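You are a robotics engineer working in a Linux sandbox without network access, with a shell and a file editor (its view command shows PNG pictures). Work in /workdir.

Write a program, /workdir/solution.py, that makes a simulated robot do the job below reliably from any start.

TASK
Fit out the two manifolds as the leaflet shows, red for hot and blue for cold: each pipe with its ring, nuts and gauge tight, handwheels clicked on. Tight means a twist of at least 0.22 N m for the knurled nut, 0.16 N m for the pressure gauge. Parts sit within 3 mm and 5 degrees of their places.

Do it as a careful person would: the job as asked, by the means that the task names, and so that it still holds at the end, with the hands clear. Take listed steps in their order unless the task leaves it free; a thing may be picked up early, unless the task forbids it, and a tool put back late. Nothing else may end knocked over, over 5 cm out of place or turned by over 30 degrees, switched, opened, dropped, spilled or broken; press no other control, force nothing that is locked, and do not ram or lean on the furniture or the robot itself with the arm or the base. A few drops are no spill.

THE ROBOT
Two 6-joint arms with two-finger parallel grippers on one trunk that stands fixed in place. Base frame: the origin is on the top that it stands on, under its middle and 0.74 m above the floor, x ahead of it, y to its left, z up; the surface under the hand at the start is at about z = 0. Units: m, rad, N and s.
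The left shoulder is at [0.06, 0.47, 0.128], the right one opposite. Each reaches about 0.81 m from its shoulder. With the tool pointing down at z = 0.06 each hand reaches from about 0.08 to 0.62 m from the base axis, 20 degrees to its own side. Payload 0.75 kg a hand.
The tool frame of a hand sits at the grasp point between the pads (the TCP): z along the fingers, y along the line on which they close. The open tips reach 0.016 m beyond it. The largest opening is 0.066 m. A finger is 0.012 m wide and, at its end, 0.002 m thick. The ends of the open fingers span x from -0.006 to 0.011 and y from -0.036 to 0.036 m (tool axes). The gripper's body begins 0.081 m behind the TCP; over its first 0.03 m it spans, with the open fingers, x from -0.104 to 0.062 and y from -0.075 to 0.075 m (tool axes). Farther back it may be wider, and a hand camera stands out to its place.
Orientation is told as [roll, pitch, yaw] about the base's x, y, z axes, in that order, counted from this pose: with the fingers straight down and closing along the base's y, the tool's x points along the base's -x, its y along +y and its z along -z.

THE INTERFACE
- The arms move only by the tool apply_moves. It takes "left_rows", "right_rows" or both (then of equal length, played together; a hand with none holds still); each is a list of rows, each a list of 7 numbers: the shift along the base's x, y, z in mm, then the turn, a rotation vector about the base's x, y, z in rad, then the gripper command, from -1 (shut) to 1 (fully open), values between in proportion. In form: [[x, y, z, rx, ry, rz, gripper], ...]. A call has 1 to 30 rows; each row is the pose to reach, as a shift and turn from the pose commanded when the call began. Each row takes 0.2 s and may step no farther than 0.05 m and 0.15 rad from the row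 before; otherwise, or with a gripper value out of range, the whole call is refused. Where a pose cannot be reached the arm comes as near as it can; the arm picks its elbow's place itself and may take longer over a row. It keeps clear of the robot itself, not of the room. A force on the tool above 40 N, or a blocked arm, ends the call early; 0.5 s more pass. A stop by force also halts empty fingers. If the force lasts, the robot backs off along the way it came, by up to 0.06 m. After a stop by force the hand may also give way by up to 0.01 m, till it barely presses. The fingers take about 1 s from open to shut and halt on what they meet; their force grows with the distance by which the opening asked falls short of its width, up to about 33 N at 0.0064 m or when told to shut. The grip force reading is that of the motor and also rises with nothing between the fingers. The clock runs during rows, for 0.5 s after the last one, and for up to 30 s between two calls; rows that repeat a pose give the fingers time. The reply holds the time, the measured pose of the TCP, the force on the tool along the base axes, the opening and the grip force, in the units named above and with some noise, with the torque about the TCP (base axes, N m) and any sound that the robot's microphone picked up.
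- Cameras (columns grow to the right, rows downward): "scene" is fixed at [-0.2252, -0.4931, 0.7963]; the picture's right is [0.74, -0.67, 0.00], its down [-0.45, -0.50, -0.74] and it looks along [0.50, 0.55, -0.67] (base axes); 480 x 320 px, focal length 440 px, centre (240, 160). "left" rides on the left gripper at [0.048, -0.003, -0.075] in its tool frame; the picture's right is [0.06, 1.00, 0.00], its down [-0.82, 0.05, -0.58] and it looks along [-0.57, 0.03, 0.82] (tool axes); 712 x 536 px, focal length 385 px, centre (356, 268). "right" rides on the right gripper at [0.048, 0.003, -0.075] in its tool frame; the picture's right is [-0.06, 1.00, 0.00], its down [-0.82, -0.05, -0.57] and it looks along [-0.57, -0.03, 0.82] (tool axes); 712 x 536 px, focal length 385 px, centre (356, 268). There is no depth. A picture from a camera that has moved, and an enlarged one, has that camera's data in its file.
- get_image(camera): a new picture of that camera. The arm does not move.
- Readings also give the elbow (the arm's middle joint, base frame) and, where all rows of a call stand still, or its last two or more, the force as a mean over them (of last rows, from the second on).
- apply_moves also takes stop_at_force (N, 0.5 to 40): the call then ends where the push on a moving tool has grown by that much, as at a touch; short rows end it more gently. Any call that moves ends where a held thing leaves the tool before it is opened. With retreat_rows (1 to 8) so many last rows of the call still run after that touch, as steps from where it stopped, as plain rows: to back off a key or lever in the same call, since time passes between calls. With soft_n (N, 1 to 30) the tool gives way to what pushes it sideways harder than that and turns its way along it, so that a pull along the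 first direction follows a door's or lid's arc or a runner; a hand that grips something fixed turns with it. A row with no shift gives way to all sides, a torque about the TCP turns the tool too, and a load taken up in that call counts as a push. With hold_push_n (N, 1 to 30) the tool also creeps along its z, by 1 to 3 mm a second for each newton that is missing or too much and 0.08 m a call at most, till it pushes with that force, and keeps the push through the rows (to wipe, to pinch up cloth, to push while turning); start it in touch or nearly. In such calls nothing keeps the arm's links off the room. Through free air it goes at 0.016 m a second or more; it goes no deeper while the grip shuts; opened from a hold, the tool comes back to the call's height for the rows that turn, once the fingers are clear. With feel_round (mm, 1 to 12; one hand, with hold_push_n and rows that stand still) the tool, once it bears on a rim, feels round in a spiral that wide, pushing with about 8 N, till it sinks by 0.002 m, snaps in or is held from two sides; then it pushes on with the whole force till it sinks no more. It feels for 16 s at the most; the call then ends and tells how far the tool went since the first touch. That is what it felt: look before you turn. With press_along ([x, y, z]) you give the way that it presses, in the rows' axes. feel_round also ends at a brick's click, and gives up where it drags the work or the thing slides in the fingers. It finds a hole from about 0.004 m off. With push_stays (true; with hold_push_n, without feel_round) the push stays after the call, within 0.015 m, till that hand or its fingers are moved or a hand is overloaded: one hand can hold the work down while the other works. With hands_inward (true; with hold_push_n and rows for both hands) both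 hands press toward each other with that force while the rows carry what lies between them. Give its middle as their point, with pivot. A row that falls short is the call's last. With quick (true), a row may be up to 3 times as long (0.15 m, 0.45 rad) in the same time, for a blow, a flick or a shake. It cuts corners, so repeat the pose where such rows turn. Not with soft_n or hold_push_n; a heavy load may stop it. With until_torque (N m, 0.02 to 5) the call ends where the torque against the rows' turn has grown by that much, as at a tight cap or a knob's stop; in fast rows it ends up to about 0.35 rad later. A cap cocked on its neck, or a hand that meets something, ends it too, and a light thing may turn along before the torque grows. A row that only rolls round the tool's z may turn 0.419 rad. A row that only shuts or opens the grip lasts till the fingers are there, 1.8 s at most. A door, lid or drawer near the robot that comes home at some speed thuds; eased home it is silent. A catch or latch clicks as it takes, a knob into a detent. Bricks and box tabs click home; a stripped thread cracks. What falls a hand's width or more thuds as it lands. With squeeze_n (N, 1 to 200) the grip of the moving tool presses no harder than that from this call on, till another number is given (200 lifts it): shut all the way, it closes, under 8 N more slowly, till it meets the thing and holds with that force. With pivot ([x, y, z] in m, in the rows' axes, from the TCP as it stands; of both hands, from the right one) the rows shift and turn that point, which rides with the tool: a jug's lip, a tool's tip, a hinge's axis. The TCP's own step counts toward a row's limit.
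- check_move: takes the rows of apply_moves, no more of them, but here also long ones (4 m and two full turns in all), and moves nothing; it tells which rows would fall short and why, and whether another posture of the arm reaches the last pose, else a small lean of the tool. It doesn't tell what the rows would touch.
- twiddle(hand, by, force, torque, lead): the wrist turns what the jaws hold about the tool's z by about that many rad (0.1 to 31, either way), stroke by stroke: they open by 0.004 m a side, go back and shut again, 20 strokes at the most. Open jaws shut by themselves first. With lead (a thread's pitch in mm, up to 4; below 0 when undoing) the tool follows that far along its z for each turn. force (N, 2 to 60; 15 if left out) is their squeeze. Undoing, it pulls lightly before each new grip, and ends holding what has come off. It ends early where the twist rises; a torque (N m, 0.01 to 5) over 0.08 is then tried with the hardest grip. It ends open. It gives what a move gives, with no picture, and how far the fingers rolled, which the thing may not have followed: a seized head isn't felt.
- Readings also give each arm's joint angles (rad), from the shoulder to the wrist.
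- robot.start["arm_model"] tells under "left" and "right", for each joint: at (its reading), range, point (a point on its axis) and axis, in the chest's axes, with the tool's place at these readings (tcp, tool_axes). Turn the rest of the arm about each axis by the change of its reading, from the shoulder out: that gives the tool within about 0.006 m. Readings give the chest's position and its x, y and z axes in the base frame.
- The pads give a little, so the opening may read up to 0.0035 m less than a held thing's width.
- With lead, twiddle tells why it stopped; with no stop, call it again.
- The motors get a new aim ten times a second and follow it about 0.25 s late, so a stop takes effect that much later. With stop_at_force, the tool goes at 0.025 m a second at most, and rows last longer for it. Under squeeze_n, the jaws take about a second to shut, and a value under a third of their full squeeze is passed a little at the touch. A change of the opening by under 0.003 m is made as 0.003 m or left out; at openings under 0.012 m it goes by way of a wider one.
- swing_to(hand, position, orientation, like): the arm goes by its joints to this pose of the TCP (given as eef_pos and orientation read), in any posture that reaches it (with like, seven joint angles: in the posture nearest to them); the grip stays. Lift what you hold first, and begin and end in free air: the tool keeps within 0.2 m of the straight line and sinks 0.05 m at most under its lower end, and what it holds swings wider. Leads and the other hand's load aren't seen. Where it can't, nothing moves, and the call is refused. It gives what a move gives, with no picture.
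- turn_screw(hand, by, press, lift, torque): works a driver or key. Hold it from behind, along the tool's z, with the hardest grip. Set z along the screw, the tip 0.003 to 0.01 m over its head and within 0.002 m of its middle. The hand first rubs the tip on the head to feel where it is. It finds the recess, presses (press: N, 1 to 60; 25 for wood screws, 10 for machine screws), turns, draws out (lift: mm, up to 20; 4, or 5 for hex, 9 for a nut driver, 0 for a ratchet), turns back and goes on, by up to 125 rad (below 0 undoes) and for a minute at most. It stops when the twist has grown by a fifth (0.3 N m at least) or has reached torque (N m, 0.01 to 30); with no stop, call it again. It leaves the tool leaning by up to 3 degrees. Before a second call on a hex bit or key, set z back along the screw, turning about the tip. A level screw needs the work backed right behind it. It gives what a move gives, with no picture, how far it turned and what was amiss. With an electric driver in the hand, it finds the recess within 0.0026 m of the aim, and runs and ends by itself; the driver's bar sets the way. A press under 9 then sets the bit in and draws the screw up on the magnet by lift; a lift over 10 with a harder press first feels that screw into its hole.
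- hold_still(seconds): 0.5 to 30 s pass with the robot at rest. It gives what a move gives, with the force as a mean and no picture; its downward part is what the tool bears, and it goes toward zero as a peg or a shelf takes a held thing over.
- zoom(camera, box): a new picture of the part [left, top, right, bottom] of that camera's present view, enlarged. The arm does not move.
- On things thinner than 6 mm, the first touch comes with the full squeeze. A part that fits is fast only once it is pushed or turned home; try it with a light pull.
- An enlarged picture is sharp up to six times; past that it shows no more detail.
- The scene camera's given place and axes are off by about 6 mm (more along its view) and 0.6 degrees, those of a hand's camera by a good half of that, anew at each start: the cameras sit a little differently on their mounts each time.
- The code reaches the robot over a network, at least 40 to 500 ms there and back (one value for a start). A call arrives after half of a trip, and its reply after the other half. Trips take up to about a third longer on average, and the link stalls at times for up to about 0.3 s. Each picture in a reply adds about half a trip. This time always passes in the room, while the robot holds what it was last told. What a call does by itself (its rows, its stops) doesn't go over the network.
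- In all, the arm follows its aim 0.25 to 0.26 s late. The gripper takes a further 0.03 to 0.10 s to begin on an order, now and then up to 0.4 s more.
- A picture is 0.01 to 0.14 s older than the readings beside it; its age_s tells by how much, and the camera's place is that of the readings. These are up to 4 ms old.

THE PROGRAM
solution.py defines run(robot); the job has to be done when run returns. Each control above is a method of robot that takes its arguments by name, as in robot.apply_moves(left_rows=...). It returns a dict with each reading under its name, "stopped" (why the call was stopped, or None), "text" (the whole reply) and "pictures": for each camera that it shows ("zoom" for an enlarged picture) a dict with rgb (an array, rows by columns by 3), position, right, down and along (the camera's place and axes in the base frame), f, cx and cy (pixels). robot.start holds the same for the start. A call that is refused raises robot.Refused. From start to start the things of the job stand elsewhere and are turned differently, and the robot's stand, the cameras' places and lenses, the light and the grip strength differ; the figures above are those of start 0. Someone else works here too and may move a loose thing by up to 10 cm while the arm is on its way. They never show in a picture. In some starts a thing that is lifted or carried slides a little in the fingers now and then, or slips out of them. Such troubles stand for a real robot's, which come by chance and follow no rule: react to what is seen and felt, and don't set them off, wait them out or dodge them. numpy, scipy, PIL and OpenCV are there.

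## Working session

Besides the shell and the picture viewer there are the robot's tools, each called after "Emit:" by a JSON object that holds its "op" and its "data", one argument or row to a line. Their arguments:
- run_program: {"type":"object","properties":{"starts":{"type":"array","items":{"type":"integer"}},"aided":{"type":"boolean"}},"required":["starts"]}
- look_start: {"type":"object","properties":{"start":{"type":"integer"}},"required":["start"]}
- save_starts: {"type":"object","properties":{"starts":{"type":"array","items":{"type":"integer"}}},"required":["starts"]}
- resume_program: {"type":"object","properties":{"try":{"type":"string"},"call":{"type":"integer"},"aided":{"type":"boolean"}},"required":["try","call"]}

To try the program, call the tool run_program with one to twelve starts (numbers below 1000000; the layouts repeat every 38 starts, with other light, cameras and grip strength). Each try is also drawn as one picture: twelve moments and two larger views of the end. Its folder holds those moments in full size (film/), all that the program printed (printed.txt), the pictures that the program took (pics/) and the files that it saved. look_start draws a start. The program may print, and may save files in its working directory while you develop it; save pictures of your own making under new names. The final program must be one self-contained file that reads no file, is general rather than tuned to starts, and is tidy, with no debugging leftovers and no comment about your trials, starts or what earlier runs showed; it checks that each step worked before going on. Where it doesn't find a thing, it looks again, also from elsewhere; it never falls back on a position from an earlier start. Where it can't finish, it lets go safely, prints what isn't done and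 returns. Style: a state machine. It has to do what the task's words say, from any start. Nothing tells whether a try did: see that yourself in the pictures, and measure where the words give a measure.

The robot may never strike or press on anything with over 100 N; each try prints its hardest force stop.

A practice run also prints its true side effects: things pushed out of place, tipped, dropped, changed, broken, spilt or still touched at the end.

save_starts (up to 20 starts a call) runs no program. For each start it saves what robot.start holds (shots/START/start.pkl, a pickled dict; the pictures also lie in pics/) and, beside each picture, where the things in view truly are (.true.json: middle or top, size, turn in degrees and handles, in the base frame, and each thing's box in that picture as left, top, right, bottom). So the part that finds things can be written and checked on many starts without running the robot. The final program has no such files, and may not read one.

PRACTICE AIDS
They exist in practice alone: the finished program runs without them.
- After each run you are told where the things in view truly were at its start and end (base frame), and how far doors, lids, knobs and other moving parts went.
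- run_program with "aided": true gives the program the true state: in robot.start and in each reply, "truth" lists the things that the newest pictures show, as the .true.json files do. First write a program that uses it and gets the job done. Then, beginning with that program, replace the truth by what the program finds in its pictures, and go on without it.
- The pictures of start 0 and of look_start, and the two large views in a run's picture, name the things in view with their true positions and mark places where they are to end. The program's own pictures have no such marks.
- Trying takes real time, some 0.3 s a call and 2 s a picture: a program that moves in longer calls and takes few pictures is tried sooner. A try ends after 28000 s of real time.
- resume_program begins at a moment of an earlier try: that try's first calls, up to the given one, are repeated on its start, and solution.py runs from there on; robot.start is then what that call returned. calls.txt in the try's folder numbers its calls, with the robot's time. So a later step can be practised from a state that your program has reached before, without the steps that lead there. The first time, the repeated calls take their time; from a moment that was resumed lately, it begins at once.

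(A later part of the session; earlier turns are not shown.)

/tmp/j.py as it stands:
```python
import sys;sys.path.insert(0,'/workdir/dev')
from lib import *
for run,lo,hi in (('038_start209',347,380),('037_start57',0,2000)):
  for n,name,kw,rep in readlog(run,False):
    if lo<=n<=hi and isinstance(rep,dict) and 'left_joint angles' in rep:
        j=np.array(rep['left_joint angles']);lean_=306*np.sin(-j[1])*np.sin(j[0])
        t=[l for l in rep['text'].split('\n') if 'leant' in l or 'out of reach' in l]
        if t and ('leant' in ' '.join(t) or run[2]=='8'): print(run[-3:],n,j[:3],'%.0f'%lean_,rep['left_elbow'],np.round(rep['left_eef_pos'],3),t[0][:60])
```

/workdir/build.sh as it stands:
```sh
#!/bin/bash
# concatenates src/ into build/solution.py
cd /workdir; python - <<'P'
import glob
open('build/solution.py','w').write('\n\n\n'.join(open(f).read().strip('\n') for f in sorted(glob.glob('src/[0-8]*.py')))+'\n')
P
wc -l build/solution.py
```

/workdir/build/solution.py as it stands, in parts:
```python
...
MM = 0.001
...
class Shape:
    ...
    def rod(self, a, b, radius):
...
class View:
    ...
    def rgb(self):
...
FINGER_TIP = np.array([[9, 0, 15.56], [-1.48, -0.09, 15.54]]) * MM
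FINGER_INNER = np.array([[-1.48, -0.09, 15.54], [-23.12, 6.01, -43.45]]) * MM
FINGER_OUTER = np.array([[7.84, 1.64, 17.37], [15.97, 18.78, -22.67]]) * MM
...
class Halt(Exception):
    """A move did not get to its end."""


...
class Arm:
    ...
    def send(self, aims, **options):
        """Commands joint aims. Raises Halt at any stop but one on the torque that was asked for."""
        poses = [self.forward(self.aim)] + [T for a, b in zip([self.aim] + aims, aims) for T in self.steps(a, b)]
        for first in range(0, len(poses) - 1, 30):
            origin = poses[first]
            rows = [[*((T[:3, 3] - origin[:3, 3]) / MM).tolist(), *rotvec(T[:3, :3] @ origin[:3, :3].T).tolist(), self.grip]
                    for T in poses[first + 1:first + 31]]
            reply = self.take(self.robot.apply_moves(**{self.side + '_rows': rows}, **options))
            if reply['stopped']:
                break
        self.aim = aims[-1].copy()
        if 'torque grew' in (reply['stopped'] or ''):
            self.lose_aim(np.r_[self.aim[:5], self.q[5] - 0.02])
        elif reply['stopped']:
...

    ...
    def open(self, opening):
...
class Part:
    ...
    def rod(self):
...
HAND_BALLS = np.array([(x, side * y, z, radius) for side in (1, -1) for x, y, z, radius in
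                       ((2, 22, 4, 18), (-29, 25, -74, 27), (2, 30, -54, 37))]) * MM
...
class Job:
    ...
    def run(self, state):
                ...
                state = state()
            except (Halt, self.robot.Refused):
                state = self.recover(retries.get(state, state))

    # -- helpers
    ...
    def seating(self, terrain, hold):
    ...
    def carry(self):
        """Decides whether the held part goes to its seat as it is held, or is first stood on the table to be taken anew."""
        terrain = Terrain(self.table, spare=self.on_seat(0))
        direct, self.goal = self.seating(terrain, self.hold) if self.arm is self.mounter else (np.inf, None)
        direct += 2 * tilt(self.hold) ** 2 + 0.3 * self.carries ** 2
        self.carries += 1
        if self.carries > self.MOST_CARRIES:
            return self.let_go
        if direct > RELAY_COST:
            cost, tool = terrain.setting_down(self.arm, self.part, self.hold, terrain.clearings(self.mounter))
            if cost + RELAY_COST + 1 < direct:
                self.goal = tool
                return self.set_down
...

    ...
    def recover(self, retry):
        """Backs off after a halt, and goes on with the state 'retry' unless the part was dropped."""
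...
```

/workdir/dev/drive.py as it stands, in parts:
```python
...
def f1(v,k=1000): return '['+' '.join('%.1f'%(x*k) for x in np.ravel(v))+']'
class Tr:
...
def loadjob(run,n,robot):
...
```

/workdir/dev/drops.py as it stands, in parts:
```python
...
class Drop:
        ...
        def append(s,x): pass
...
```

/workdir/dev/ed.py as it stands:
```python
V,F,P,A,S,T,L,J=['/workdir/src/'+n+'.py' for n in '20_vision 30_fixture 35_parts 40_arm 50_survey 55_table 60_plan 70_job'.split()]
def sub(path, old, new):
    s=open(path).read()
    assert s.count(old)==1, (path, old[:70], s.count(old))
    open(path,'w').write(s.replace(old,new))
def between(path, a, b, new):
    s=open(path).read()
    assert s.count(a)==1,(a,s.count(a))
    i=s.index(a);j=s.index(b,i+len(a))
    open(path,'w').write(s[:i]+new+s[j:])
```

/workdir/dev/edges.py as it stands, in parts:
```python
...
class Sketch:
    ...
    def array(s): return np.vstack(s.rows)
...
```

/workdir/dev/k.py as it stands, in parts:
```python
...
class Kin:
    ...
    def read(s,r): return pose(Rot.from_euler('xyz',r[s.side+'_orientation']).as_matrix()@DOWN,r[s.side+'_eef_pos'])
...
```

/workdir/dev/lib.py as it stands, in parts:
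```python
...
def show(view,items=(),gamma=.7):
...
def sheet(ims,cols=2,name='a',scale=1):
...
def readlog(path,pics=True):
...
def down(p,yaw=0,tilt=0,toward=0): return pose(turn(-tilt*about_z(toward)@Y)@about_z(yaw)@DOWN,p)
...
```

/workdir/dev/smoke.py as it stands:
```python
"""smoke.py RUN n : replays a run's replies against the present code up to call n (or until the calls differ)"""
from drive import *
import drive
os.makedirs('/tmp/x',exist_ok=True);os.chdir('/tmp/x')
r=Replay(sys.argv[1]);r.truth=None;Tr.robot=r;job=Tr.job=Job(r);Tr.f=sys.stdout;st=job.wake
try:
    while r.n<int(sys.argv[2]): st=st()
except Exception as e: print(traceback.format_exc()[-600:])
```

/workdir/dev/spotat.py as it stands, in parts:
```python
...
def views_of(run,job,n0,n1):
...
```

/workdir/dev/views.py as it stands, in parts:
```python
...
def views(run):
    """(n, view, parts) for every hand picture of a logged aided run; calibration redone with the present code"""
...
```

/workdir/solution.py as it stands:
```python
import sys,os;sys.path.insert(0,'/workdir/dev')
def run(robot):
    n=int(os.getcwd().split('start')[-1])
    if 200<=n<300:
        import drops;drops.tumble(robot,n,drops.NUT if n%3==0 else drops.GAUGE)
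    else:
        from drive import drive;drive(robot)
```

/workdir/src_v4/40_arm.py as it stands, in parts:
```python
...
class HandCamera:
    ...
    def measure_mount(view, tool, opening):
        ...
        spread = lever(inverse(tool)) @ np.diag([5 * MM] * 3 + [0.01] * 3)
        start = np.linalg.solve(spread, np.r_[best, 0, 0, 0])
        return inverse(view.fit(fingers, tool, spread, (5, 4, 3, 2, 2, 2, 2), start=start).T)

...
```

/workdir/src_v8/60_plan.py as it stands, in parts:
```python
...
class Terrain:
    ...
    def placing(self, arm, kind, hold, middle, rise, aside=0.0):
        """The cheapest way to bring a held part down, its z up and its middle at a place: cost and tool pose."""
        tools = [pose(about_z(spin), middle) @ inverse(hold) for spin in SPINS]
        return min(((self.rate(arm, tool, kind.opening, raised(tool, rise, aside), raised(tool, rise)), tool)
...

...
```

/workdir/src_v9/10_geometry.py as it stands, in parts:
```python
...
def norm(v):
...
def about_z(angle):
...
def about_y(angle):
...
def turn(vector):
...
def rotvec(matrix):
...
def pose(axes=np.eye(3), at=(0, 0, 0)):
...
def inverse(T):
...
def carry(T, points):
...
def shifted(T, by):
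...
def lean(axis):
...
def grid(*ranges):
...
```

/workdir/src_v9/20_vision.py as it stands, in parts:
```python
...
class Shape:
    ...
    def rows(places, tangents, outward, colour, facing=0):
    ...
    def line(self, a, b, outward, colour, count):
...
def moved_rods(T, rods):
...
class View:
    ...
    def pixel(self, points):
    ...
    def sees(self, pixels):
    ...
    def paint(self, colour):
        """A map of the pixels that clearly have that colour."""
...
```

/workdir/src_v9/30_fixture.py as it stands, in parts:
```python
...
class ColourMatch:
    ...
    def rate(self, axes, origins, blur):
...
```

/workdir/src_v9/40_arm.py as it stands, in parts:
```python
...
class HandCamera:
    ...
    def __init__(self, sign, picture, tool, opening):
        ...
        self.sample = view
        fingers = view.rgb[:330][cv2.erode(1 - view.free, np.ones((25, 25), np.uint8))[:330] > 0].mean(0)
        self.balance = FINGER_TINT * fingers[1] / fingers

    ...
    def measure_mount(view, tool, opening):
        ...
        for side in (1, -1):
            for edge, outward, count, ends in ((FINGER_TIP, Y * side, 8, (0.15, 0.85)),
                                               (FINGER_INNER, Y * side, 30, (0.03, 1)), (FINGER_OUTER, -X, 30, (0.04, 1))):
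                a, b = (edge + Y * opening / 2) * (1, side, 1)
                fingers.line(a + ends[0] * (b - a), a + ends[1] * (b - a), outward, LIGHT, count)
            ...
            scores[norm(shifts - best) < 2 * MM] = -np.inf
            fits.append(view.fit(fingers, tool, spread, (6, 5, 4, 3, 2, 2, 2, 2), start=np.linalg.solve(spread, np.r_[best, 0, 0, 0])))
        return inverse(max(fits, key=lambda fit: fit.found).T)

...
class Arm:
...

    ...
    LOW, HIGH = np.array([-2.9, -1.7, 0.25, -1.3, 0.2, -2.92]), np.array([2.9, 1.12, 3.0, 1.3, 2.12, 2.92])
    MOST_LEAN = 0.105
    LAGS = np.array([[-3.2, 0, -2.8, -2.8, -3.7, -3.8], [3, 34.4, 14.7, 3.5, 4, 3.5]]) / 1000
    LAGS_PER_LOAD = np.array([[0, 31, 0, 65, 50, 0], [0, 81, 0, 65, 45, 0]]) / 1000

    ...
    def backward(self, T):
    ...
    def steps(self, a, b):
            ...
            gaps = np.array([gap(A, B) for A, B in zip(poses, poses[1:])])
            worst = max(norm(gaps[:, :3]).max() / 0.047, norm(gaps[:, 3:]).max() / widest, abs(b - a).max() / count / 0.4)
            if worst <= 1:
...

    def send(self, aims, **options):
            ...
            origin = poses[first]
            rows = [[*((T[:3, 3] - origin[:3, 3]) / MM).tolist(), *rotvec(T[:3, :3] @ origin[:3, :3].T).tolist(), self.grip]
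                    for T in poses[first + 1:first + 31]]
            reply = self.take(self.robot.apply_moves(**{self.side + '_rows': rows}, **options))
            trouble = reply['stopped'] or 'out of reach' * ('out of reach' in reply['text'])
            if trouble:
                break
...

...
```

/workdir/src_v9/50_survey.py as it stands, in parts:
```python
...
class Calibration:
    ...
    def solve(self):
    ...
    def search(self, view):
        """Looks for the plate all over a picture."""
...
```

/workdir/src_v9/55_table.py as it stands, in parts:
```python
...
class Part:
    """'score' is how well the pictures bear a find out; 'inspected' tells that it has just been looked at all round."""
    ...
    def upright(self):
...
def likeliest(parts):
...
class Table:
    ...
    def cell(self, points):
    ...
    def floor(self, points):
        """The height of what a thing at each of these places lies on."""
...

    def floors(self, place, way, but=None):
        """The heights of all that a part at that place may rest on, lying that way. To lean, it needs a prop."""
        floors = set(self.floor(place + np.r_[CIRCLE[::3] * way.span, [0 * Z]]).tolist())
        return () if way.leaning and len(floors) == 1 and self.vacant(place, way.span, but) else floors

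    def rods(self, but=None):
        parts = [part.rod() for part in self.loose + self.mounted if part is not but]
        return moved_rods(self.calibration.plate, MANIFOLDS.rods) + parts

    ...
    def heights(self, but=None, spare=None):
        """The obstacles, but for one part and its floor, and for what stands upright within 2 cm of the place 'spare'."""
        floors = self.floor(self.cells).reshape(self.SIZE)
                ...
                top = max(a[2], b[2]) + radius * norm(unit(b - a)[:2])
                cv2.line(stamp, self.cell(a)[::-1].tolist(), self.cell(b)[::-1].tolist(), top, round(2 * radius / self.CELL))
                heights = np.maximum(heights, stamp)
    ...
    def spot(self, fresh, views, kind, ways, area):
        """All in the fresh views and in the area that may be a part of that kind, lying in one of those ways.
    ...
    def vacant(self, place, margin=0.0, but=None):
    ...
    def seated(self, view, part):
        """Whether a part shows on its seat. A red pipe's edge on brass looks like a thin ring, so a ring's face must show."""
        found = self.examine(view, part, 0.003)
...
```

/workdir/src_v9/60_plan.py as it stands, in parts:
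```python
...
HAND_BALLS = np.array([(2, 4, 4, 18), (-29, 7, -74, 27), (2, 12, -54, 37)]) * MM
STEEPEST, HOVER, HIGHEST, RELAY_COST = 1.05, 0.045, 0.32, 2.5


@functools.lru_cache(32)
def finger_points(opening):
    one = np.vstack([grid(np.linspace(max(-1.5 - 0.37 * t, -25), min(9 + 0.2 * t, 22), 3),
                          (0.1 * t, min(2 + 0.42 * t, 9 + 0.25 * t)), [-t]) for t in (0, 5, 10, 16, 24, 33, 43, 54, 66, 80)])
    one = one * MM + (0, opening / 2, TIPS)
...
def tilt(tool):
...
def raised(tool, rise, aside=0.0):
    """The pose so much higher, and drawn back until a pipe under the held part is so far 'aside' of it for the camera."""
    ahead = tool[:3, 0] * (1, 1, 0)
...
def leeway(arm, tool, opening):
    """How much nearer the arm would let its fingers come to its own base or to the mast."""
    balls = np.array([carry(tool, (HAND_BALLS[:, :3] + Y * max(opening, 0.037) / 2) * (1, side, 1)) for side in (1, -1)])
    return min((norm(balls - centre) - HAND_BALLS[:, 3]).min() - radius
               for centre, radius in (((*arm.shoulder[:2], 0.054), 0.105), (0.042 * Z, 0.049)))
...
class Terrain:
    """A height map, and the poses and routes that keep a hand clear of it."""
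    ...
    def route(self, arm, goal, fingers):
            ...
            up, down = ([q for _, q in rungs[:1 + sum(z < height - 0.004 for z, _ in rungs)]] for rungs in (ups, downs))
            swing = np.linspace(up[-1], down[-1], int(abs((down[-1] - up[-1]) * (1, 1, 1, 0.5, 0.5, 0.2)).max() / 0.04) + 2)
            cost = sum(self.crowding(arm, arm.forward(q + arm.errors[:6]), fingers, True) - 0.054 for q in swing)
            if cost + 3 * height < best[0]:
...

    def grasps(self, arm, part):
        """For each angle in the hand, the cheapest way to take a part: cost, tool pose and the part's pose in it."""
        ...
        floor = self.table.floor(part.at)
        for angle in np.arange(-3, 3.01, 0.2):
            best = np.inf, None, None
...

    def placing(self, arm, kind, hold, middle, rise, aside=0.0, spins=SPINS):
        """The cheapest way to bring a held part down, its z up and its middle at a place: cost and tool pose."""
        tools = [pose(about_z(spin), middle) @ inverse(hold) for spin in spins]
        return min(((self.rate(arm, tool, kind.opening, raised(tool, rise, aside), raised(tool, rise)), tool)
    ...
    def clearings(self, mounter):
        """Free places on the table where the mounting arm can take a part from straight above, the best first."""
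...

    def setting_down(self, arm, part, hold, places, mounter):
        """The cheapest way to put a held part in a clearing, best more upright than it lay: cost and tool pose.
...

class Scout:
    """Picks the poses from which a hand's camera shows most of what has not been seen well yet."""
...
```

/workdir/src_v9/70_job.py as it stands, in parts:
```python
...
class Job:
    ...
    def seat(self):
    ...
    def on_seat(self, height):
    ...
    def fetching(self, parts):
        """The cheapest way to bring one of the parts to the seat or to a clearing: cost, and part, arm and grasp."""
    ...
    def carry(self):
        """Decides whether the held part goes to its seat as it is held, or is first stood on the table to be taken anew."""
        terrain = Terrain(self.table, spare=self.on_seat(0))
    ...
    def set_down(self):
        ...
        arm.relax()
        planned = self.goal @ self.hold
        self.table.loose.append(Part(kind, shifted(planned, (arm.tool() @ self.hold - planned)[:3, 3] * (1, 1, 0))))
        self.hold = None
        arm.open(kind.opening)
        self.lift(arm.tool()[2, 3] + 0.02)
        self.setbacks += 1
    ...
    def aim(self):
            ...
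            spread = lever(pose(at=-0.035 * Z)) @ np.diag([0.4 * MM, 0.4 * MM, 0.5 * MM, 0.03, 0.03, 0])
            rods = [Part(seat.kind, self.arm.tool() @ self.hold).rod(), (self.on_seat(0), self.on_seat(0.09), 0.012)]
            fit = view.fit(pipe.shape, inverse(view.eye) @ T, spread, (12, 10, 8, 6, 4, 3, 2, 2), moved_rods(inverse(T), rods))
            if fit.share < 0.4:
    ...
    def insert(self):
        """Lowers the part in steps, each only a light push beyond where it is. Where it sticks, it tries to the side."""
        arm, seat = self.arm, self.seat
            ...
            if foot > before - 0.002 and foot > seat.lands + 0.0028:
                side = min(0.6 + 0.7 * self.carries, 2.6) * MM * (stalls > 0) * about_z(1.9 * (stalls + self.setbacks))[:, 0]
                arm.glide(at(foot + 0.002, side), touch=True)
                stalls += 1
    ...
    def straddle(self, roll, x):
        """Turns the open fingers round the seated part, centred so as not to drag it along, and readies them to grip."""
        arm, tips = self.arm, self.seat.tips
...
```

```bash
cd /workdir/dev; python - <<'E'
from ed import *
between(L,'    def setting_down(','class Scout','''    def righting(self, arm, part):
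        """What it costs, beyond the usual, to take a part that lies on its side so that it can be stood upright."""
        costs = [cost for cost, _, hold in self.grasps(arm, part, HOLD_ANGLES[abs(HOLD_ANGLES) < STEEPEST])
                 if carry(inverse(hold), BODY)[:, 2].min() > 0.005 - part.kind.half]
        return np.clip(min(costs, default=np.inf) - 2, 0, 2 * RELAY_COST)

    def setting_down(self, arm, part, hold, places, mounter):
        """The cheapest way to put a held part in a clearing, best more upright than it lay: cost and tool pose."""
        kind, least, best = part.kind, np.inf, None
        for angle, height, *_ in kind.rests:
            righted = pose(about_y(angle * np.sign(hold[0, 2])) @ hold[:3, :3], hold[:3, 3])
            gain = lean(part.axis) - angle
            if gain < -0.3 or tilt(righted) > STEEPEST:
                continue
            for (rank, place), spin in itertools.product(enumerate(places), SPINS):
                cost = 0.1 * rank + RELAY_COST * (angle + (angle > 0 and gain < 0.3))
                if cost + 0.8 * tilt(righted) ** 2 + 0.5 * (rank > 0) > least:
                    break
                tool = pose(about_z(spin), place + height * Z) @ inverse(righted)
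                cost += self.rate(arm, tool, kind.opening, raised(tool, HOVER))
                if 0 < angle < 2 and cost < least:
                    cost += self.righting(mounter, Part(kind, tool @ hold))
                if cost < least:
                    least, best = cost, tool
        return least, best


''')
sub(L,'''    def placing(self, arm, kind, hold, middle, rise, aside=0.0, spins=SPINS):''','''    def placing(self, arm, kind, hold, middle, rise, aside):''')
sub(L,'inverse(hold) for spin in spins]','inverse(hold) for spin in SPINS]')
sub(L,'def grasps(self, arm, part):','def grasps(self, arm, part, angles=HOLD_ANGLES):')
sub(L,'for angle in np.arange(-3, 3.01, 0.2):','for angle in angles:')
sub(L,'STEEPEST, HOVER, HIGHEST, RELAY_COST = 1.05, 0.045, 0.32, 2.5\n','STEEPEST, HOVER, HIGHEST, RELAY_COST = 1.05, 0.045, 0.32, 2.5\nHOLD_ANGLES = np.arange(-15, 16) * 0.2\n')
sub(J,'''        planned = self.goal @ self.hold
        self.table.loose.append(Part(kind, shifted(planned, (arm.tool() @ self.hold - planned)[:3, 3] * (1, 1, 0))))
''','''        planned = self.goal @ self.hold
        self.table.loose.append(Part(kind, shifted(planned, (arm.tool() @ self.hold - planned)[:3, 3] * (1, 1, 0))))
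        if not self.table.loose[-1].upright:
            self.table.failed.append(self.goal)
''')
between(T,'    def floors(','    def rods(self','''    def floors(self, place, way, but=None):
        """The heights of all that a part at that place may rest on, lying that way. To lean, it needs a prop."""
        around = place + np.r_[CIRCLE[::3] * way.span, [0 * Z]]
        floors = set(self.floor(around).tolist())
        level = len(floors) == 1 and not self.ground[tuple(self.cell(around).T)].any()
        return () if way.leaning and level and self.vacant(place, way.span, but) else floors

''')
E
cat > /tmp/r.py <<'E'
import sys;sys.path.insert(0,'/workdir/dev')
from drive import *
class R: n=0;last={'time':0}
Tr.robot=R;os.environ['S']='choose'
for run,n in (('039_start213',241),('039_start213',209),('038_start203',384),('038_start206',65),('038_start207',274),('038_start208',209),('038_start201',252),('039_start57',370),('039_start76',397)):
    try: job,st=loadjob(run,n,R)
    except IndexError: print(run,n,[f for f in os.listdir(f'/workdir/runs/{run}/states') if 'choose' in f and abs(int(f[:4])-n)<15]);continue
    t0=time.time()
    parts=[p for p in job.table.loose if p.kind is job.seat.kind];cost,plan=job.fetching(parts)
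    if plan is None: print(run,'no plan');continue
    part,a,g=plan;t1=time.time()
    print(run,a.side,f1(part.at),'cost %.1f tilt %.2f'%(cost,tilt(g)),'cpu %.1f'%(t1-t0))
    for it in range(3):
        hold=inverse(g)@part.T;job.table.loose.remove(part);t=Terrain(job.table)
        c,tool=t.setting_down(a,part,hold,t.clearings(job.mounter),job.mounter);P_=tool@hold
        print('    set down',f1(P_[:3,3]),'lean %.0f'%(57.3*lean(P_[:3,2])),'c %.1f'%c)
        part=Part(part.kind,P_);job.table.loose.append(part)
        if part.upright: break
        cost,(part,a,g)=job.fetching([part])
E
python /tmp/r.py; cat spotat.py
```

```text
039_start213 left [472.1 240.4 18.7] cost 9.9 tilt 0.17 cpu 25.5
    set down [165.0 153.0 16.5] lean 90 c 7.1
    set down [165.0 153.0 12.5] lean 0 c 1.2
039_start213 left [148.9 148.0 18.0] cost 9.8 tilt 0.02 cpu 19.3
    set down [165.0 240.0 16.5] lean 90 c 6.8
    set down [165.0 240.0 12.5] lean 0 c 1.1
038_start203 left [13.3 147.8 25.0] cost 5.1 tilt 0.97 cpu 9.0
    set down [162.0 141.0 19.0] lean 0 c 0.4
038_start206 left [21.8 106.8 19.0] cost 10.4 tilt 0.54 cpu 2.6
    set down [114.0 162.0 25.0] lean 90 c 6.9
    set down [159.0 138.0 21.0] lean 54 c 2.6
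    set down [159.0 138.0 19.0] lean 0 c 1.6
038_start207 left [167.8 137.9 16.5] cost 9.8 tilt 0.03 cpu 14.0
    set down [168.0 138.0 16.5] lean 90 c 6.9
    set down [168.0 138.0 12.5] lean 0 c 0.5
038_start208 left [207.4 214.9 25.0] cost 10.5 tilt 0.03 cpu 0.4
    set down [168.0 60.0 21.0] lean 54 c 3.2
    set down [135.0 231.0 19.0] lean 0 c 1.1
038_start201 left [341.4 -131.2 12.5] cost 12.0 tilt 0.74 cpu 14.1
    set down [114.0 219.0 16.5] lean 90 c 7.3
    set down [165.0 213.0 12.5] lean 0 c 0.5
039_start57 370 ['0366_choose.pkl', '0382_choose.pkl']
039_start76 397 ['0392_choose.pkl', '0407_choose.pkl']
"""spotat.py RUN n0 n1 kind x y : finds in the pictures from call n0 to n1, with the job as saved at n0"""
from drive import *
KIND={k.name.replace(' ','_'):k for k in [RING,NUT,GAUGE,*PIPES.values(),*WHEELS.values()]}
class R: n=0
Tr.robot=R
def views_of(run,job,n0,n1):
    views=[];last={}
    for n,name,kw,rep in readlog(run):
        if n>n1: break
        if name=='get_image' and n>n0:
            a=job.arms[kw['camera']=='right'];v=View(rep['pictures'][a.side],a.camera.balance);a.take(last);a.camera.mask_fingers(v,a.opening);v.arm=a;v.q=a.q;locate(v);views.append(v)
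        if isinstance(rep,dict) and 'left_eef_pos' in rep: last=rep
    return views
def case(run,n0,n1,kind,x,y,ims):
    job,_=loadjob(run,n0,R);views=views_of(run,job,n0,n1);t=job.table;kind=KIND[kind];at=np.array([x,y,17])*MM
    for ways in (kind.rests[:1],kind.rests[1:]):
        f=likeliest(p for p in t.spot(views,views,kind,ways,lambda p:True) if t.vacant(p.at));true=[p for p in f if norm((p.at-at)[:2])<.015];junk=[p for p in f if p not in true]
        print(run,n0,'true',[f'{p.score:.2f} lean {lean(p.axis):.1f}' for p in true[:1]],'junk',[f'{p.score:.2f}{f1(p.at)}' for p in junk[:1]+[p for p in junk if p.at[2]<.02][:1]])
    for v in views:
        d=carry(inverse(v.eye),at);u=v.pixel(d);r=int(.035*v.f/d[2])
        if v.sees(u):
            im=show(v,[(kind.shape,inverse(v.eye)@p.T) for p in true[:1]]);lab=np.dstack([v.paint(GREY)*255]*3)
            ims+=[cv2.resize(cv2.getRectSubPix(i,(2*r,2*r),tuple(map(float,u))),(150,150),interpolation=cv2.INTER_CUBIC) for i in (im,lab)]
if __name__=='__main__':
    ims=[]
    for c in [('036_start43',356,364,'nut',478,104),('036_start41',352,356,'nut',502,-299),('036_start40',296,300,'nut',471,4),('036_start40',385,389,'nut',353,-156),('036_start43',269,281,'nut',370,-122)]: case(*c,ims)
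    sheet(ims,8)
```

```bash
cd /workdir/dev; cat > /tmp/r.py <<'E'
import sys;sys.path.insert(0,'/workdir/dev')
from spotat import *
os.environ['S']='search'
job,_=loadjob('039_start212',92,R);views=views_of('039_start212',job,92,125);t=job.table;at=np.array([543,111,31])*MM
print('ground',t.ground[tuple(t.cell(at))],len(views))
for ways in (GAUGE.rests[1:],GAUGE.leans):
    f=likeliest(t.spot(views[:6],views,GAUGE,ways,lambda p:norm(p-at)<.1));print([f'{p.score:.2f} lean {lean(p.axis):.1f} {f1(p.at)}' for p in f[:3]])
ims=[]
for v in views:
    d=carry(inverse(v.eye),at);u=v.pixel(d);r=int(.06*v.f/d[2])
    if v.sees(u):
        im=show(v,[(GAUGE.shape,inverse(v.eye)@p.T) for p in f[:1]]);lab=np.dstack([v.paint(DARK)*255]*3)
        ims+=[cv2.resize(cv2.getRectSubPix(i,(2*r,2*r),tuple(map(float,u))),(200,200),interpolation=cv2.INTER_CUBIC) for i in (im,lab)]
sheet(ims[:12],6)
E
python /tmp/r.py
```

```text
ground 0.0 16
['0.43 lean 1.6 [552.7 114.6 25.0]', '0.43 lean 1.6 [552.9 114.8 25.0]', '0.42 lean 1.6 [552.9 112.9 25.0]']
['0.52 lean 2.0 [546.9 113.6 30.7]', '0.51 lean 2.0 [546.3 113.1 30.7]', '0.49 lean 2.0 [547.1 113.2 30.7]']
```

View /workdir/v/a.png

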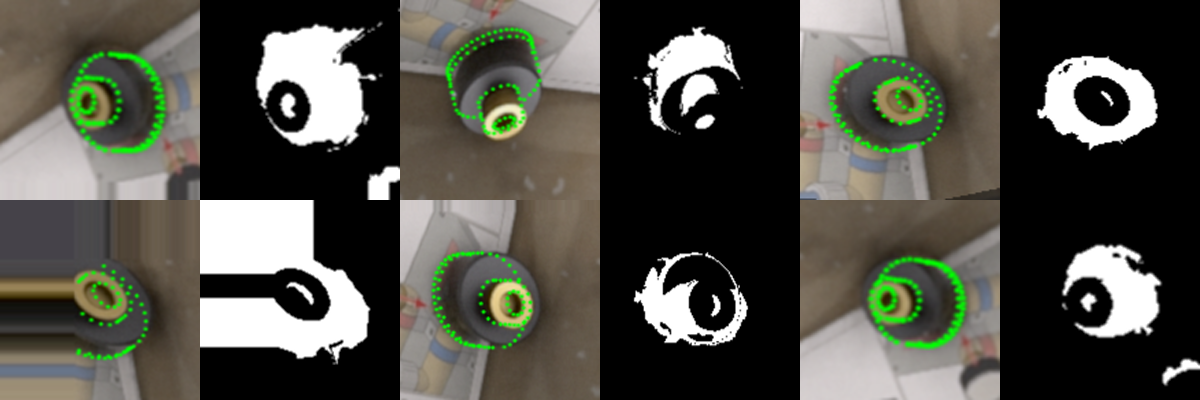

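```bash
cd /workdir; sed -n 60,101p src/10_geometry.py; cat src/30_fixture.py; ./build.sh; awk 'length>120{print FILENAME": "FNR": "length}' src/*.py; python -m pyflakes build/solution.py 2>&1 | head; python - <<'E'
import re,collections
s=open('/workdir/build/solution.py').read()
c=collections.Counter(re.findall(r'[A-Za-z_]\w*',s))
names=set(re.findall(r'def (\w+)',s))|set(re.findall(r'\b([A-Z][A-Z_]{2,})\b',s))|set(re.findall(r'self\.(\w+)',s))
print([n for n in names if c[n]<2])
E
```

```text
    return pose(T[:3, :3].T, -T[:3, :3].T @ T[:3, 3])


def carry(T, points):
    return np.asarray(points) @ T[:3, :3].T + T[:3, 3]


def shifted(T, by):
    return pose(T[:3, :3], T[:3, 3] + by)


def nudge(step):
    """The pose that a shift and a rotation vector, six numbers in all, stand for."""
    return pose(turn(step[3:]), step[:3])


def gap(A, B):
    """The nudge that leads from pose A to pose B, in A's axes."""
    T = inverse(A) @ B
    return np.r_[T[:3, 3], rotvec(T[:3, :3])]


def lever(T):
    """Turns a nudge of a frame that lies at T into the same motion, told as a nudge of the outer frame."""
    R = T[:3, :3]
    return np.block([[R, np.cross(T[:3, 3], R.T).T], [np.zeros((3, 3)), R]])


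def lean(axis):
    return np.arccos(np.clip(axis[2], -1, 1))


def align(a, b):
    """The smallest rotation that takes direction a to direction b."""
    axis = np.cross(a, b) + 1e-9 * np.cross(a, (0.3, 0.5, 0.8))
    return turn(unit(axis * 1e6) * np.arccos(np.clip(a @ b, -1, 1)))


def grid(*ranges):
    return np.stack(np.meshgrid(*ranges, indexing='ij'), -1).reshape(-1, len(ranges))


# ---------------------------------------------------------------- the plate with its manifolds, in its own frame

PLATE_HALF, PLATE_TOP = (0.095, 0.16), 0.012
TUBE_X, TUBE_Z, TUBE_RADIUS = {BLUE: -0.046, RED: 0.046}, 0.0424, 0.0157
TUBE_END, BANDS = {BLUE: -0.135, RED: -0.07}, {BLUE: (0.066, -0.076), RED: (0.066, -0.058)}
LABELS = {BLUE: (-0.091, -0.075, -0.027, 0.023), RED: (0.0383, 0.0543, -0.142, -0.092)}
PORT_Y, PORT_TOP = (0.03, -0.035), 0.0789
STEM_Y, STEM_TOP = 0.1, 0.0934
NIPPLE_Y, NIPPLE_TOP = -0.115, 0.0784


def manifold_shape():
    shape = Shape()
    shape.panel(-PLATE_HALF[0], PLATE_HALF[0], -PLATE_HALF[1], PLATE_HALF[1], PLATE_TOP, GREY, 8 * MM)
    for colour, x in TUBE_X.items():
        def on_tube(y, z=TUBE_Z):
            return np.array([x, y, z])

        x0, x1, y0, y1 = LABELS[colour]
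        shape.panel(x0, x1, y0, y1, PLATE_TOP, colour, 4 * MM)
        shape.rod(((x0 + x1) / 2, y0, PLATE_TOP - 0.006), ((x0 + x1) / 2, y1, PLATE_TOP - 0.006), 0.006)
        shape.rod(on_tube(TUBE_END[colour] - 0.012), on_tube(0.125), TUBE_RADIUS)
        shape.rod(on_tube(0.123), on_tube(0.136), 0.021)
        shape.rod(on_tube(0.13), on_tube(0.16), 0.0107)
        shape.flanks(on_tube(0.138), on_tube(0.156), 0.0107, RED, 4)
        stops = (0.127, *BANDS[colour], TUBE_END[colour] - 0.009)
        for high, low in zip(stops, stops[1:]):
            if high - low > 0.03:
                shape.flanks(on_tube(high - 0.009), on_tube(low + 0.009), TUBE_RADIUS, GOLD, int((high - low) / 0.006))
        for y, side in itertools.product(BANDS[colour], (1, -1)):
            shape.circle(on_tube(y + side * 0.00725), Y, 0.0159, colour, 24, (0, side))
        for y in PORT_Y:
            shape.circle(on_tube(y, PORT_TOP), Z, 0.0083, DARK, 24)
            shape.rod(on_tube(y), on_tube(y, PORT_TOP), 0.012)
        shape.circle(on_tube(STEM_Y, STEM_TOP), Z, 0.0034, ANY, 12)
        shape.rod(on_tube(STEM_Y), on_tube(STEM_Y, 0.074), 0.016)
        shape.rod(on_tube(STEM_Y), on_tube(STEM_Y, STEM_TOP), 0.0045)
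    nipple = np.array([TUBE_X[BLUE], NIPPLE_Y, NIPPLE_TOP])
    shape.circle(nipple, Z, 0.0053, ANY, 16)
    shape.rod(nipple - 0.03 * Z, nipple - 0.008 * Z, 0.011)
    shape.rod(nipple - 0.03 * Z, nipple, 0.0055)
    return shape


def manifold_patches():
    """Places on the plate that have a telling colour."""
    patches = {GOLD: np.vstack([grid([x], np.linspace(TUBE_END[colour], 0.125, 9), [TUBE_Z])
                                for colour, x in TUBE_X.items()])}
    for colour, x in TUBE_X.items():
        x0, x1, y0, y1 = LABELS[colour]
        patches[colour] = np.r_[grid([x - 0.006, x + 0.006], BANDS[colour], [TUBE_Z + 0.008]),
                                grid([(x0 + x1) / 2], [y0 + 0.01, y1 - 0.01], [PLATE_TOP])]
    return patches


MANIFOLDS, PATCHES = manifold_shape(), manifold_patches()


class ColourMatch:
    """Rates poses of the plate by how near its coloured patches come to pixels of their colours."""

    def __init__(self, view):
        self.view = view
        self.distances = {colour: cv2.distanceTransform(1 - view.paint(colour), cv2.DIST_L2, 3)
                          for colour in PATCHES}

    def rate(self, axes, origins, blur):
        total = 0
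        for colour, places in PATCHES.items():
            pixels = self.view.pixel(np.einsum('nij,pj->npi', axes, places) + origins[:, None])
            near = 1 / (1 + (self.view.sample(self.distances[colour], pixels) / blur) ** 2)
            total = total + np.where(self.view.sees(pixels), near, 0.3).mean(1) / len(PATCHES)
        return total

    def anywhere(self, table, count=3):
        """The best few poses on the table, whose frame lies at 'table' in the camera."""
        places = grid(np.arange(0.1, 0.7, 0.012), np.arange(-0.7, 0.7, 0.012), [0])
        yaws = np.arange(0, 2 * np.pi, np.pi / 24)
        rates = np.array([self.rate((table[:3, :3] @ about_z(yaw))[None], carry(table, places), 14) for yaw in yaws])
        return [table @ pose(about_z(yaws[k]), places[rates[k].argmax()]) for k in np.argsort(-rates.max(1))[:count]]

    def refine(self, T, spread):
        """Homes in on the best mix of the spread's nudges by drawing ever narrower samples."""
        random = np.random.default_rng(0)
        mean, cover = np.zeros(6), np.eye(6) * 2
        for blur in np.geomspace(20, 2, 14):
            z = random.multivariate_normal(mean, cover, 600)
            steps = z @ spread.T
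            rates = self.rate(T[:3, :3] @ turn(steps[:, 3:]), carry(T, steps[:, :3]), blur) - 0.002 * norm(z) ** 2
            best = z[np.argsort(-rates)[:50]]
            mean, cover = best.mean(0), 0.3 * cover + 0.9 * np.cov(best.T)
        return mean


2047 build/solution.py
src/40_arm.py: 37: 123
src/40_arm.py: 50: 135
src/40_arm.py: 203: 122
src/40_arm.py: 213: 124
src/55_table.py: 157: 122
src/55_table.py: 166: 125
src/55_table.py: 266: 126
src/60_plan.py: 16: 125
src/60_plan.py: 44: 122
src/60_plan.py: 51: 121
src/60_plan.py: 104: 124
src/70_job.py: 297: 124
src/70_job.py: 373: 127
src/70_job.py: 380: 121
src/70_job.py: 405: 125
src/70_job.py: 423: 121
python3.13: No module named pyflakes
['BORDER_REPLICATE', 'MORPH_ELLIPSE', 'INTER_LINEAR']
```

```bash
cd /workdir/dev; python - <<'E'
from ed import *
sub(A,'''        fingers = view.rgb[:330][cv2.erode(1 - view.free, np.ones((25, 25), np.uint8))[:330] > 0].mean(0)''','''        fingers = view.rgb[:330][cv2.erode(1 - view.free, np.ones((25, 25), np.uint8))[:330] > 0].mean(0)''')
sub(A,'''            for edge, outward, count, ends in ((FINGER_TIP, Y * side, 8, (0.15, 0.85)),
                                               (FINGER_INNER, Y * side, 30, (0.03, 1)), (FINGER_OUTER, -X, 30, (0.04, 1))):''','''            for edge, outward, count, ends in ((FINGER_TIP, Y * side, 8, (0.15, 0.85)),
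                                               (FINGER_INNER, Y * side, 30, (0.03, 1)),
                                               (FINGER_OUTER, -X, 30, (0.04, 1))):''')
sub(A,'''            fits.append(view.fit(fingers, tool, spread, (6, 5, 4, 3, 2, 2, 2, 2), start=np.linalg.solve(spread, np.r_[best, 0, 0, 0])))''','''            start = np.linalg.solve(spread, np.r_[best, 0, 0, 0])
            fits.append(view.fit(fingers, tool, spread, (6, 5, 4, 3, 2, 2, 2, 2), start=start))''')
sub(A,'''            worst = max(norm(gaps[:, :3]).max() / 0.047, norm(gaps[:, 3:]).max() / widest, abs(b - a).max() / count / 0.4)''','''            shift, swing = norm(gaps[:, :3]).max(), norm(gaps[:, 3:]).max()
            worst = max(shift / 0.047, swing / widest, abs(b - a).max() / count / 0.4)''')
sub(A,'''            rows = [[*((T[:3, 3] - origin[:3, 3]) / MM).tolist(), *rotvec(T[:3, :3] @ origin[:3, :3].T).tolist(), self.grip]
''','''            rows = [np.r_[(T - origin)[:3, 3] / MM, rotvec(T[:3, :3] @ origin[:3, :3].T), self.grip].tolist()
''')
sub(A,'''            trouble = reply['stopped'] or 'out of reach' * ('out of reach' in reply['text'])
''','''            trouble = reply['stopped'] or ('out of reach' if 'out of reach' in reply['text'] else '')
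''')
sub(T,'''"""The obstacles, but for one part and its floor, and for what stands upright within 2 cm of the place 'spare'."""''','''"""The obstacles, but for one part and its floor, and for what stands upright on the place 'spare'."""''')
sub(T,'''                cv2.line(stamp, self.cell(a)[::-1].tolist(), self.cell(b)[::-1].tolist(), top, round(2 * radius / self.CELL))''','''                cv2.line(stamp, *(self.cell(end)[::-1].tolist() for end in (a, b)), top, round(2 * radius / self.CELL))''')
sub(T,'''"""Whether a part shows on its seat. A red pipe's edge on brass looks like a thin ring, so a ring's face must show."""''','''"""Whether a part shows on its seat. Of a ring the face must show, as a red pipe's edge on brass mimics one."""''')
sub(L,'''    one = np.vstack([grid(np.linspace(max(-1.5 - 0.37 * t, -25), min(9 + 0.2 * t, 22), 3),
                          (0.1 * t, min(2 + 0.42 * t, 9 + 0.25 * t)), [-t]) for t in (0, 5, 10, 16, 24, 33, 43, 54, 66, 80)])''','''    """Points on both fingers, in the tool's frame; t is how many mm behind the tips they lie."""
    one = np.vstack([grid(np.linspace(max(-1.5 - 0.37 * t, -25), min(9 + 0.2 * t, 22), 3),
                          (0.1 * t, min(2 + 0.42 * t, 9 + 0.25 * t)), [-t])
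                     for t in (0, 5, 10, 16, 24, 33, 43, 54, 66, 80)])''')
sub(L,'''"""The pose so much higher, and drawn back until a pipe under the held part is so far 'aside' of it for the camera."""''','''"""The pose so much higher, and drawn back until the camera sees a pipe so far 'aside' of the held part."""''')
sub(L,'''    balls = np.array([carry(tool, (HAND_BALLS[:, :3] + Y * max(opening, 0.037) / 2) * (1, side, 1)) for side in (1, -1)])
''','''    one = HAND_BALLS[:, :3] + Y * max(opening, 0.037) / 2
    balls = carry(tool, [one, one * (1, -1, 1)])
''')
sub(L,'''            swing = np.linspace(up[-1], down[-1], int(abs((down[-1] - up[-1]) * (1, 1, 1, 0.5, 0.5, 0.2)).max() / 0.04) + 2)
''','''            span = abs((down[-1] - up[-1]) * (1, 1, 1, 0.5, 0.5, 0.2)).max()
            swing = np.linspace(up[-1], down[-1], int(span / 0.04) + 2)
''')
sub(J,'''"""Decides whether the held part goes to its seat as it is held, or is first stood on the table to be taken anew."""''','''"""Decides whether the part goes to its seat as it is held, or is first put on the table to be taken anew."""''')
sub(J,'''            rods = [Part(seat.kind, self.arm.tool() @ self.hold).rod(), (self.on_seat(0), self.on_seat(0.09), 0.012)]
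            fit = view.fit(pipe.shape, inverse(view.eye) @ T, spread, (12, 10, 8, 6, 4, 3, 2, 2), moved_rods(inverse(T), rods))''','''            held, port = Part(seat.kind, self.arm.tool() @ self.hold), (self.on_seat(0), self.on_seat(0.09), 0.012)
            rods = moved_rods(inverse(T), [held.rod(), port])
            fit = view.fit(pipe.shape, inverse(view.eye) @ T, spread, (12, 10, 8, 6, 4, 3, 2, 2), rods)''')
sub(J,'''"""Lowers the part in steps, each only a light push beyond where it is. Where it sticks, it tries to the side."""''','''"""Lowers the part in steps, each a light push beyond where it is. Where it sticks, it tries to the side."""''')
sub(J,'''                side = min(0.6 + 0.7 * self.carries, 2.6) * MM * (stalls > 0) * about_z(1.9 * (stalls + self.setbacks))[:, 0]
''','''                aside = min(0.6 + 0.7 * self.carries, 2.6) * MM * (stalls > 0)
                side = aside * about_z(1.9 * (stalls + self.setbacks))[:, 0]
''')
sub(J,'''"""Turns the open fingers round the seated part, centred so as not to drag it along, and readies them to grip."""''','''"""Turns the open fingers round the seated part, centred so as not to drag it, and readies them to grip."""''')
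E
cd ..; ./build.sh; awk 'length>120{print FILENAME": "FNR": "length}' src/*.py; cd dev; python smoke.py 039_start18 120 | tail -22 | cut -c1-150
```

```text
2056 build/solution.py
95 t0 GRASP l 
   miss [-0.9 -0.3 -0.6] w 0.0144 hold [4.4 0.0 25.6]
98 t0 CARRY l 
98 t0 AIM l 
   hold 100 share 0.91 shift [0.0 -0.1 -0.9] turn 0.4 T-me [0.1 0.2 -1.0] tilt 0
   entry [0.0 0.0 0.0] slack [0.0 -0.1 0.2] tilt 0.01 q5 0.1
100 t0 INSERT l 
   foot [0.0 -0.3 0.8] F 17.5
109 t0 RELEASE l 
111 t0 CHECK l 
   examine 113 blue pipe s 0.98 moved [-0.2 0.3 0.8] T-me [0.2 -0.4 -0.8] tilt 0
113 t0 DONE l 
113 t0 CHOOSE l ring on the hot manifold
   left [362.0 445.8 4.5] tilt 0.00 q [-0.1 0.1 2.2 0.0 0.8 -0.1] crowd 0.1
113 t0 APPROACH l 
   examine 115 ring s 0.96 moved [-1.6 -1.5 0.7] T-me [1.3 -0.4 -0.2] tilt 0
115 t0 GRASP l 
   miss [-0.3 0.5 0.6] w 0.0207 hold [3.8 -0.0 12.4]
118 t0 CARRY l 
118 t0 AIM l 
   hold 120 share 0.90 shift [-0.3 0.0 -0.7] turn 0.0 T-me [-0.2 -0.4 0.0] tilt 0
   entry [0.4 0.5 0.2] slack [0.1 -0.0 0.1] tilt 0.00 q5 -1.8
```

```bash
cd /workdir/dev; python - <<'E'
from ed import *
sub(A,'''            trouble = reply['stopped'] or ('out of reach' if 'out of reach' in reply['text'] else '')
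''','''            trouble = reply['stopped'] or ', '.join(words for words in self.WARNINGS if words in reply['text'])
''')
sub(A,'''    MOST_LEAN = 0.105
''','''    MOST_LEAN, WARNINGS = 0.105, ('out of reach', 'leant on something')
''')
sub(A,'''"""Commands joint aims. Raises Halt at any stop but one on the torque that was asked for."""''','''"""Commands joint aims. Raises Halt at a warning, and at any stop but one on the torque that was asked for."""''')
sub(A,'''    """A move did not get to its end."""''','''    """A move or a step did not get to its end."""''')
sub(J,'''            except (Halt, self.robot.Refused):
                state = self.recover(retries.get(state, state))
''','''            except (Halt, ValueError, self.robot.Refused) as trouble:
                print(f'Backing off from "{state.__name__}": {trouble}')
                state = self.recover(retries.get(state, state))
''')
sub(J,'''        terrain = Terrain(self.table, spare=self.on_seat(0))
        direct, self.goal = self.seating(terrain, self.arm, self.part, self.hold)
        direct += 0.3 * self.carries ** 2
        self.carries += 1
        if self.carries > self.MOST_CARRIES:
            return self.let_go
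''','''        self.carries += 1
        if self.carries > self.MOST_CARRIES:
            return self.let_go
        terrain = Terrain(self.table, spare=self.on_seat(0))
        direct, self.goal = self.seating(terrain, self.arm, self.part, self.hold)
        direct += 0.3 * (self.carries - 1) ** 2
''')
E
python texts.py '03[1-9]_*' 'leant' | cut -c1-160; cd ..; ./build.sh; cp solution.py dev/solution_dev.py; cp build/solution.py solution.py; python -c "import solution"; rm -rf __pycache__; cp -r src src_v10; df -h /workdir | tail -1
```

```text
033_start19 {'the left upper arm leant on something, up to # N': (1, [(178, '31')])}
033_start24 {'the left upper arm leant on something, up to # N': (2, [(194, '7'), (200, '10')])}
037_start57 {'the left upper arm leant on something, up to # N': (5, [(190, '38'), (195, '36'), (197, '37'), (198, '37'), (199, '25')])}
038_start209 {'the left upper arm leant on something, up to # N': (8, [(358, '7'), (359, '46'), (360, '10'), (366, '41'), (367, '6'), (379, '17')])}
2057 build/solution.py
/dev/vda        252G   20G   62G  25% /
```

```bash
cd /workdir/dev; sed -i "s/(('038_start209',347,380),('037_start57',0,2000))/(('033_start24',190,203),('033_start19',176,180))/; s/if t and .*: print/if 1: print/; s/t\[0\]\[:60\]/t[:1]/" /tmp/j.py; python /tmp/j.py | cut -c1-170
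```

```text
t24 190 [1.1  0.44 0.  ] -117 [0.142, 0.3081, 0.374] [0.27 0.05 0.1 ] []
t24 191 [1.1  0.44 0.  ] -117 [0.142, 0.3081, 0.374] [0.27 0.05 0.1 ] []
t24 192 [1.1  0.34 0.  ] -92 [0.1309, 0.33, 0.3901] [0.26 0.06 0.16] []
t24 194 [ 0.61 -0.53  0.  ] 88 [-0.0209, 0.527, 0.417] [0.19 0.38 0.07] ['the left upper arm leant on something, up to 7 N']
t24 195 [ 0.61 -0.53  0.  ] 88 [-0.0209, 0.527, 0.417] [0.19 0.38 0.07] []
t24 197 [ 0.61 -0.36  0.  ] 63 [0.0181, 0.4997, 0.4301] [0.19 0.37 0.02] []
t24 198 [ 0.61 -0.36  0.  ] 62 [0.0181, 0.4989, 0.43] [0.19 0.37 0.02] []
t24 199 [ 0.61 -0.36  0.  ] 62 [0.0181, 0.4989, 0.43] [0.19 0.37 0.02] []
t24 200 [1.07 0.27 0.  ] -70 [0.1251, 0.3512, 0.4021] [0.27 0.09 0.18] ['the left upper arm leant on something, up to 10 N']
t24 201 [1.07 0.27 0.  ] -70 [0.1251, 0.3512, 0.4021] [0.27 0.09 0.18] []
t24 203 [1.03 0.2  0.  ] -51 [0.1201, 0.37, 0.4111] [0.27 0.11 0.17] []
t19 176 [1.07 0.33 0.  ] -87 [0.1331, 0.335, 0.3929] [0.26 0.07 0.17] []
t19 178 [ 1.21 -0.32  0.  ] 90 [0.0473, 0.5059, 0.431] [0.12 0.32 0.06] ['the left upper arm leant on something, up to 31 N']
t19 180 [ 1.19 -0.2   0.  ] 56 [0.0601, 0.47, 0.434] [0.12 0.33 0.02] []
```

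```bash
cd /workdir/dev; cat > /tmp/r.py <<'E'
import sys;sys.path.insert(0,'/workdir/dev')
from drive import *
"""max lean along commanded paths, by heading, for all logged runs, and whether a lean was reported"""
class R: n=0;last={'time':0}
Tr.robot=R;os.environ['S']='choose'
job,st=loadjob('039_start57',366,R);a=job.arms[0];rows=[]
for f in sorted(glob.glob('/workdir/runs/03[1-9]_*/trace.txt')):
    run=f.split('/')[-2];s=open(f).read();import re
    m=re.search(r'found red pipe \[\S+ (\S+)',s);Yy=float(m[1]) if m else 0
    if abs(Yy-315)>25: continue
    last=None
    for n,name,kw,rep in readlog(run,False):
        if name=='apply_moves' and isinstance(rep,dict) and 'left_rows' in kw and last is not None:
            ax=Rotation.from_euler('xyz',last['left_orientation']).as_matrix()@DOWN;p=np.array(last['left_eef_pos'])
            if min(norm(p[:2]-(.06,.47)),norm(np.array(rep['left_eef_pos'][:2])-(.06,.47)))<.26:
                qs=np.array([a.backward(pose(turn(r[3:6])@ax,p+np.array(r[:3])*MM)) for r in kw['left_rows']]);L_=306*np.sin(np.minimum(qs[:,1],0))*np.sin(qs[:,0]);k=L_.argmax()
                if L_[k]>80 and 'reach' not in rep['text']: rows.append((round(-qs[k,0],2),round(L_[k]),'LEANT' if 'leant' in rep['text'] else '',run,n))
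        if isinstance(rep,dict) and 'left_eef_pos' in rep: last=rep
for lo in np.arange(0.2,1.6,.15):
    r=[x for x in rows if lo<=x[0]<lo+.15];print('%.2f'%lo,'ok max',sorted([x[1] for x in r if not x[2]])[-3:],'leant',[(x[1],x[3][-2:]) for x in r if x[2]])
E
python /tmp/r.py
```

```text
0.20 ok max [] leant []
0.35 ok max [] leant []
0.50 ok max [91, 93, 93] leant [(107, '24'), (112, '24')]
0.65 ok max [81] leant []
0.80 ok max [111, 112, 115] leant [(116, '09'), (118, '09'), (116, '09'), (123, '09'), (109, '09'), (120, '09'), (115, '09'), (108, '09')]
0.95 ok max [113, 120, 122] leant []
1.10 ok max [132, 135, 136] leant [(143, '19'), (142, '57'), (147, '57'), (145, '57'), (138, '57')]
1.25 ok max [124, 129, 130] leant []
1.40 ok max [] leant []
1.55 ok max [87] leant []
```

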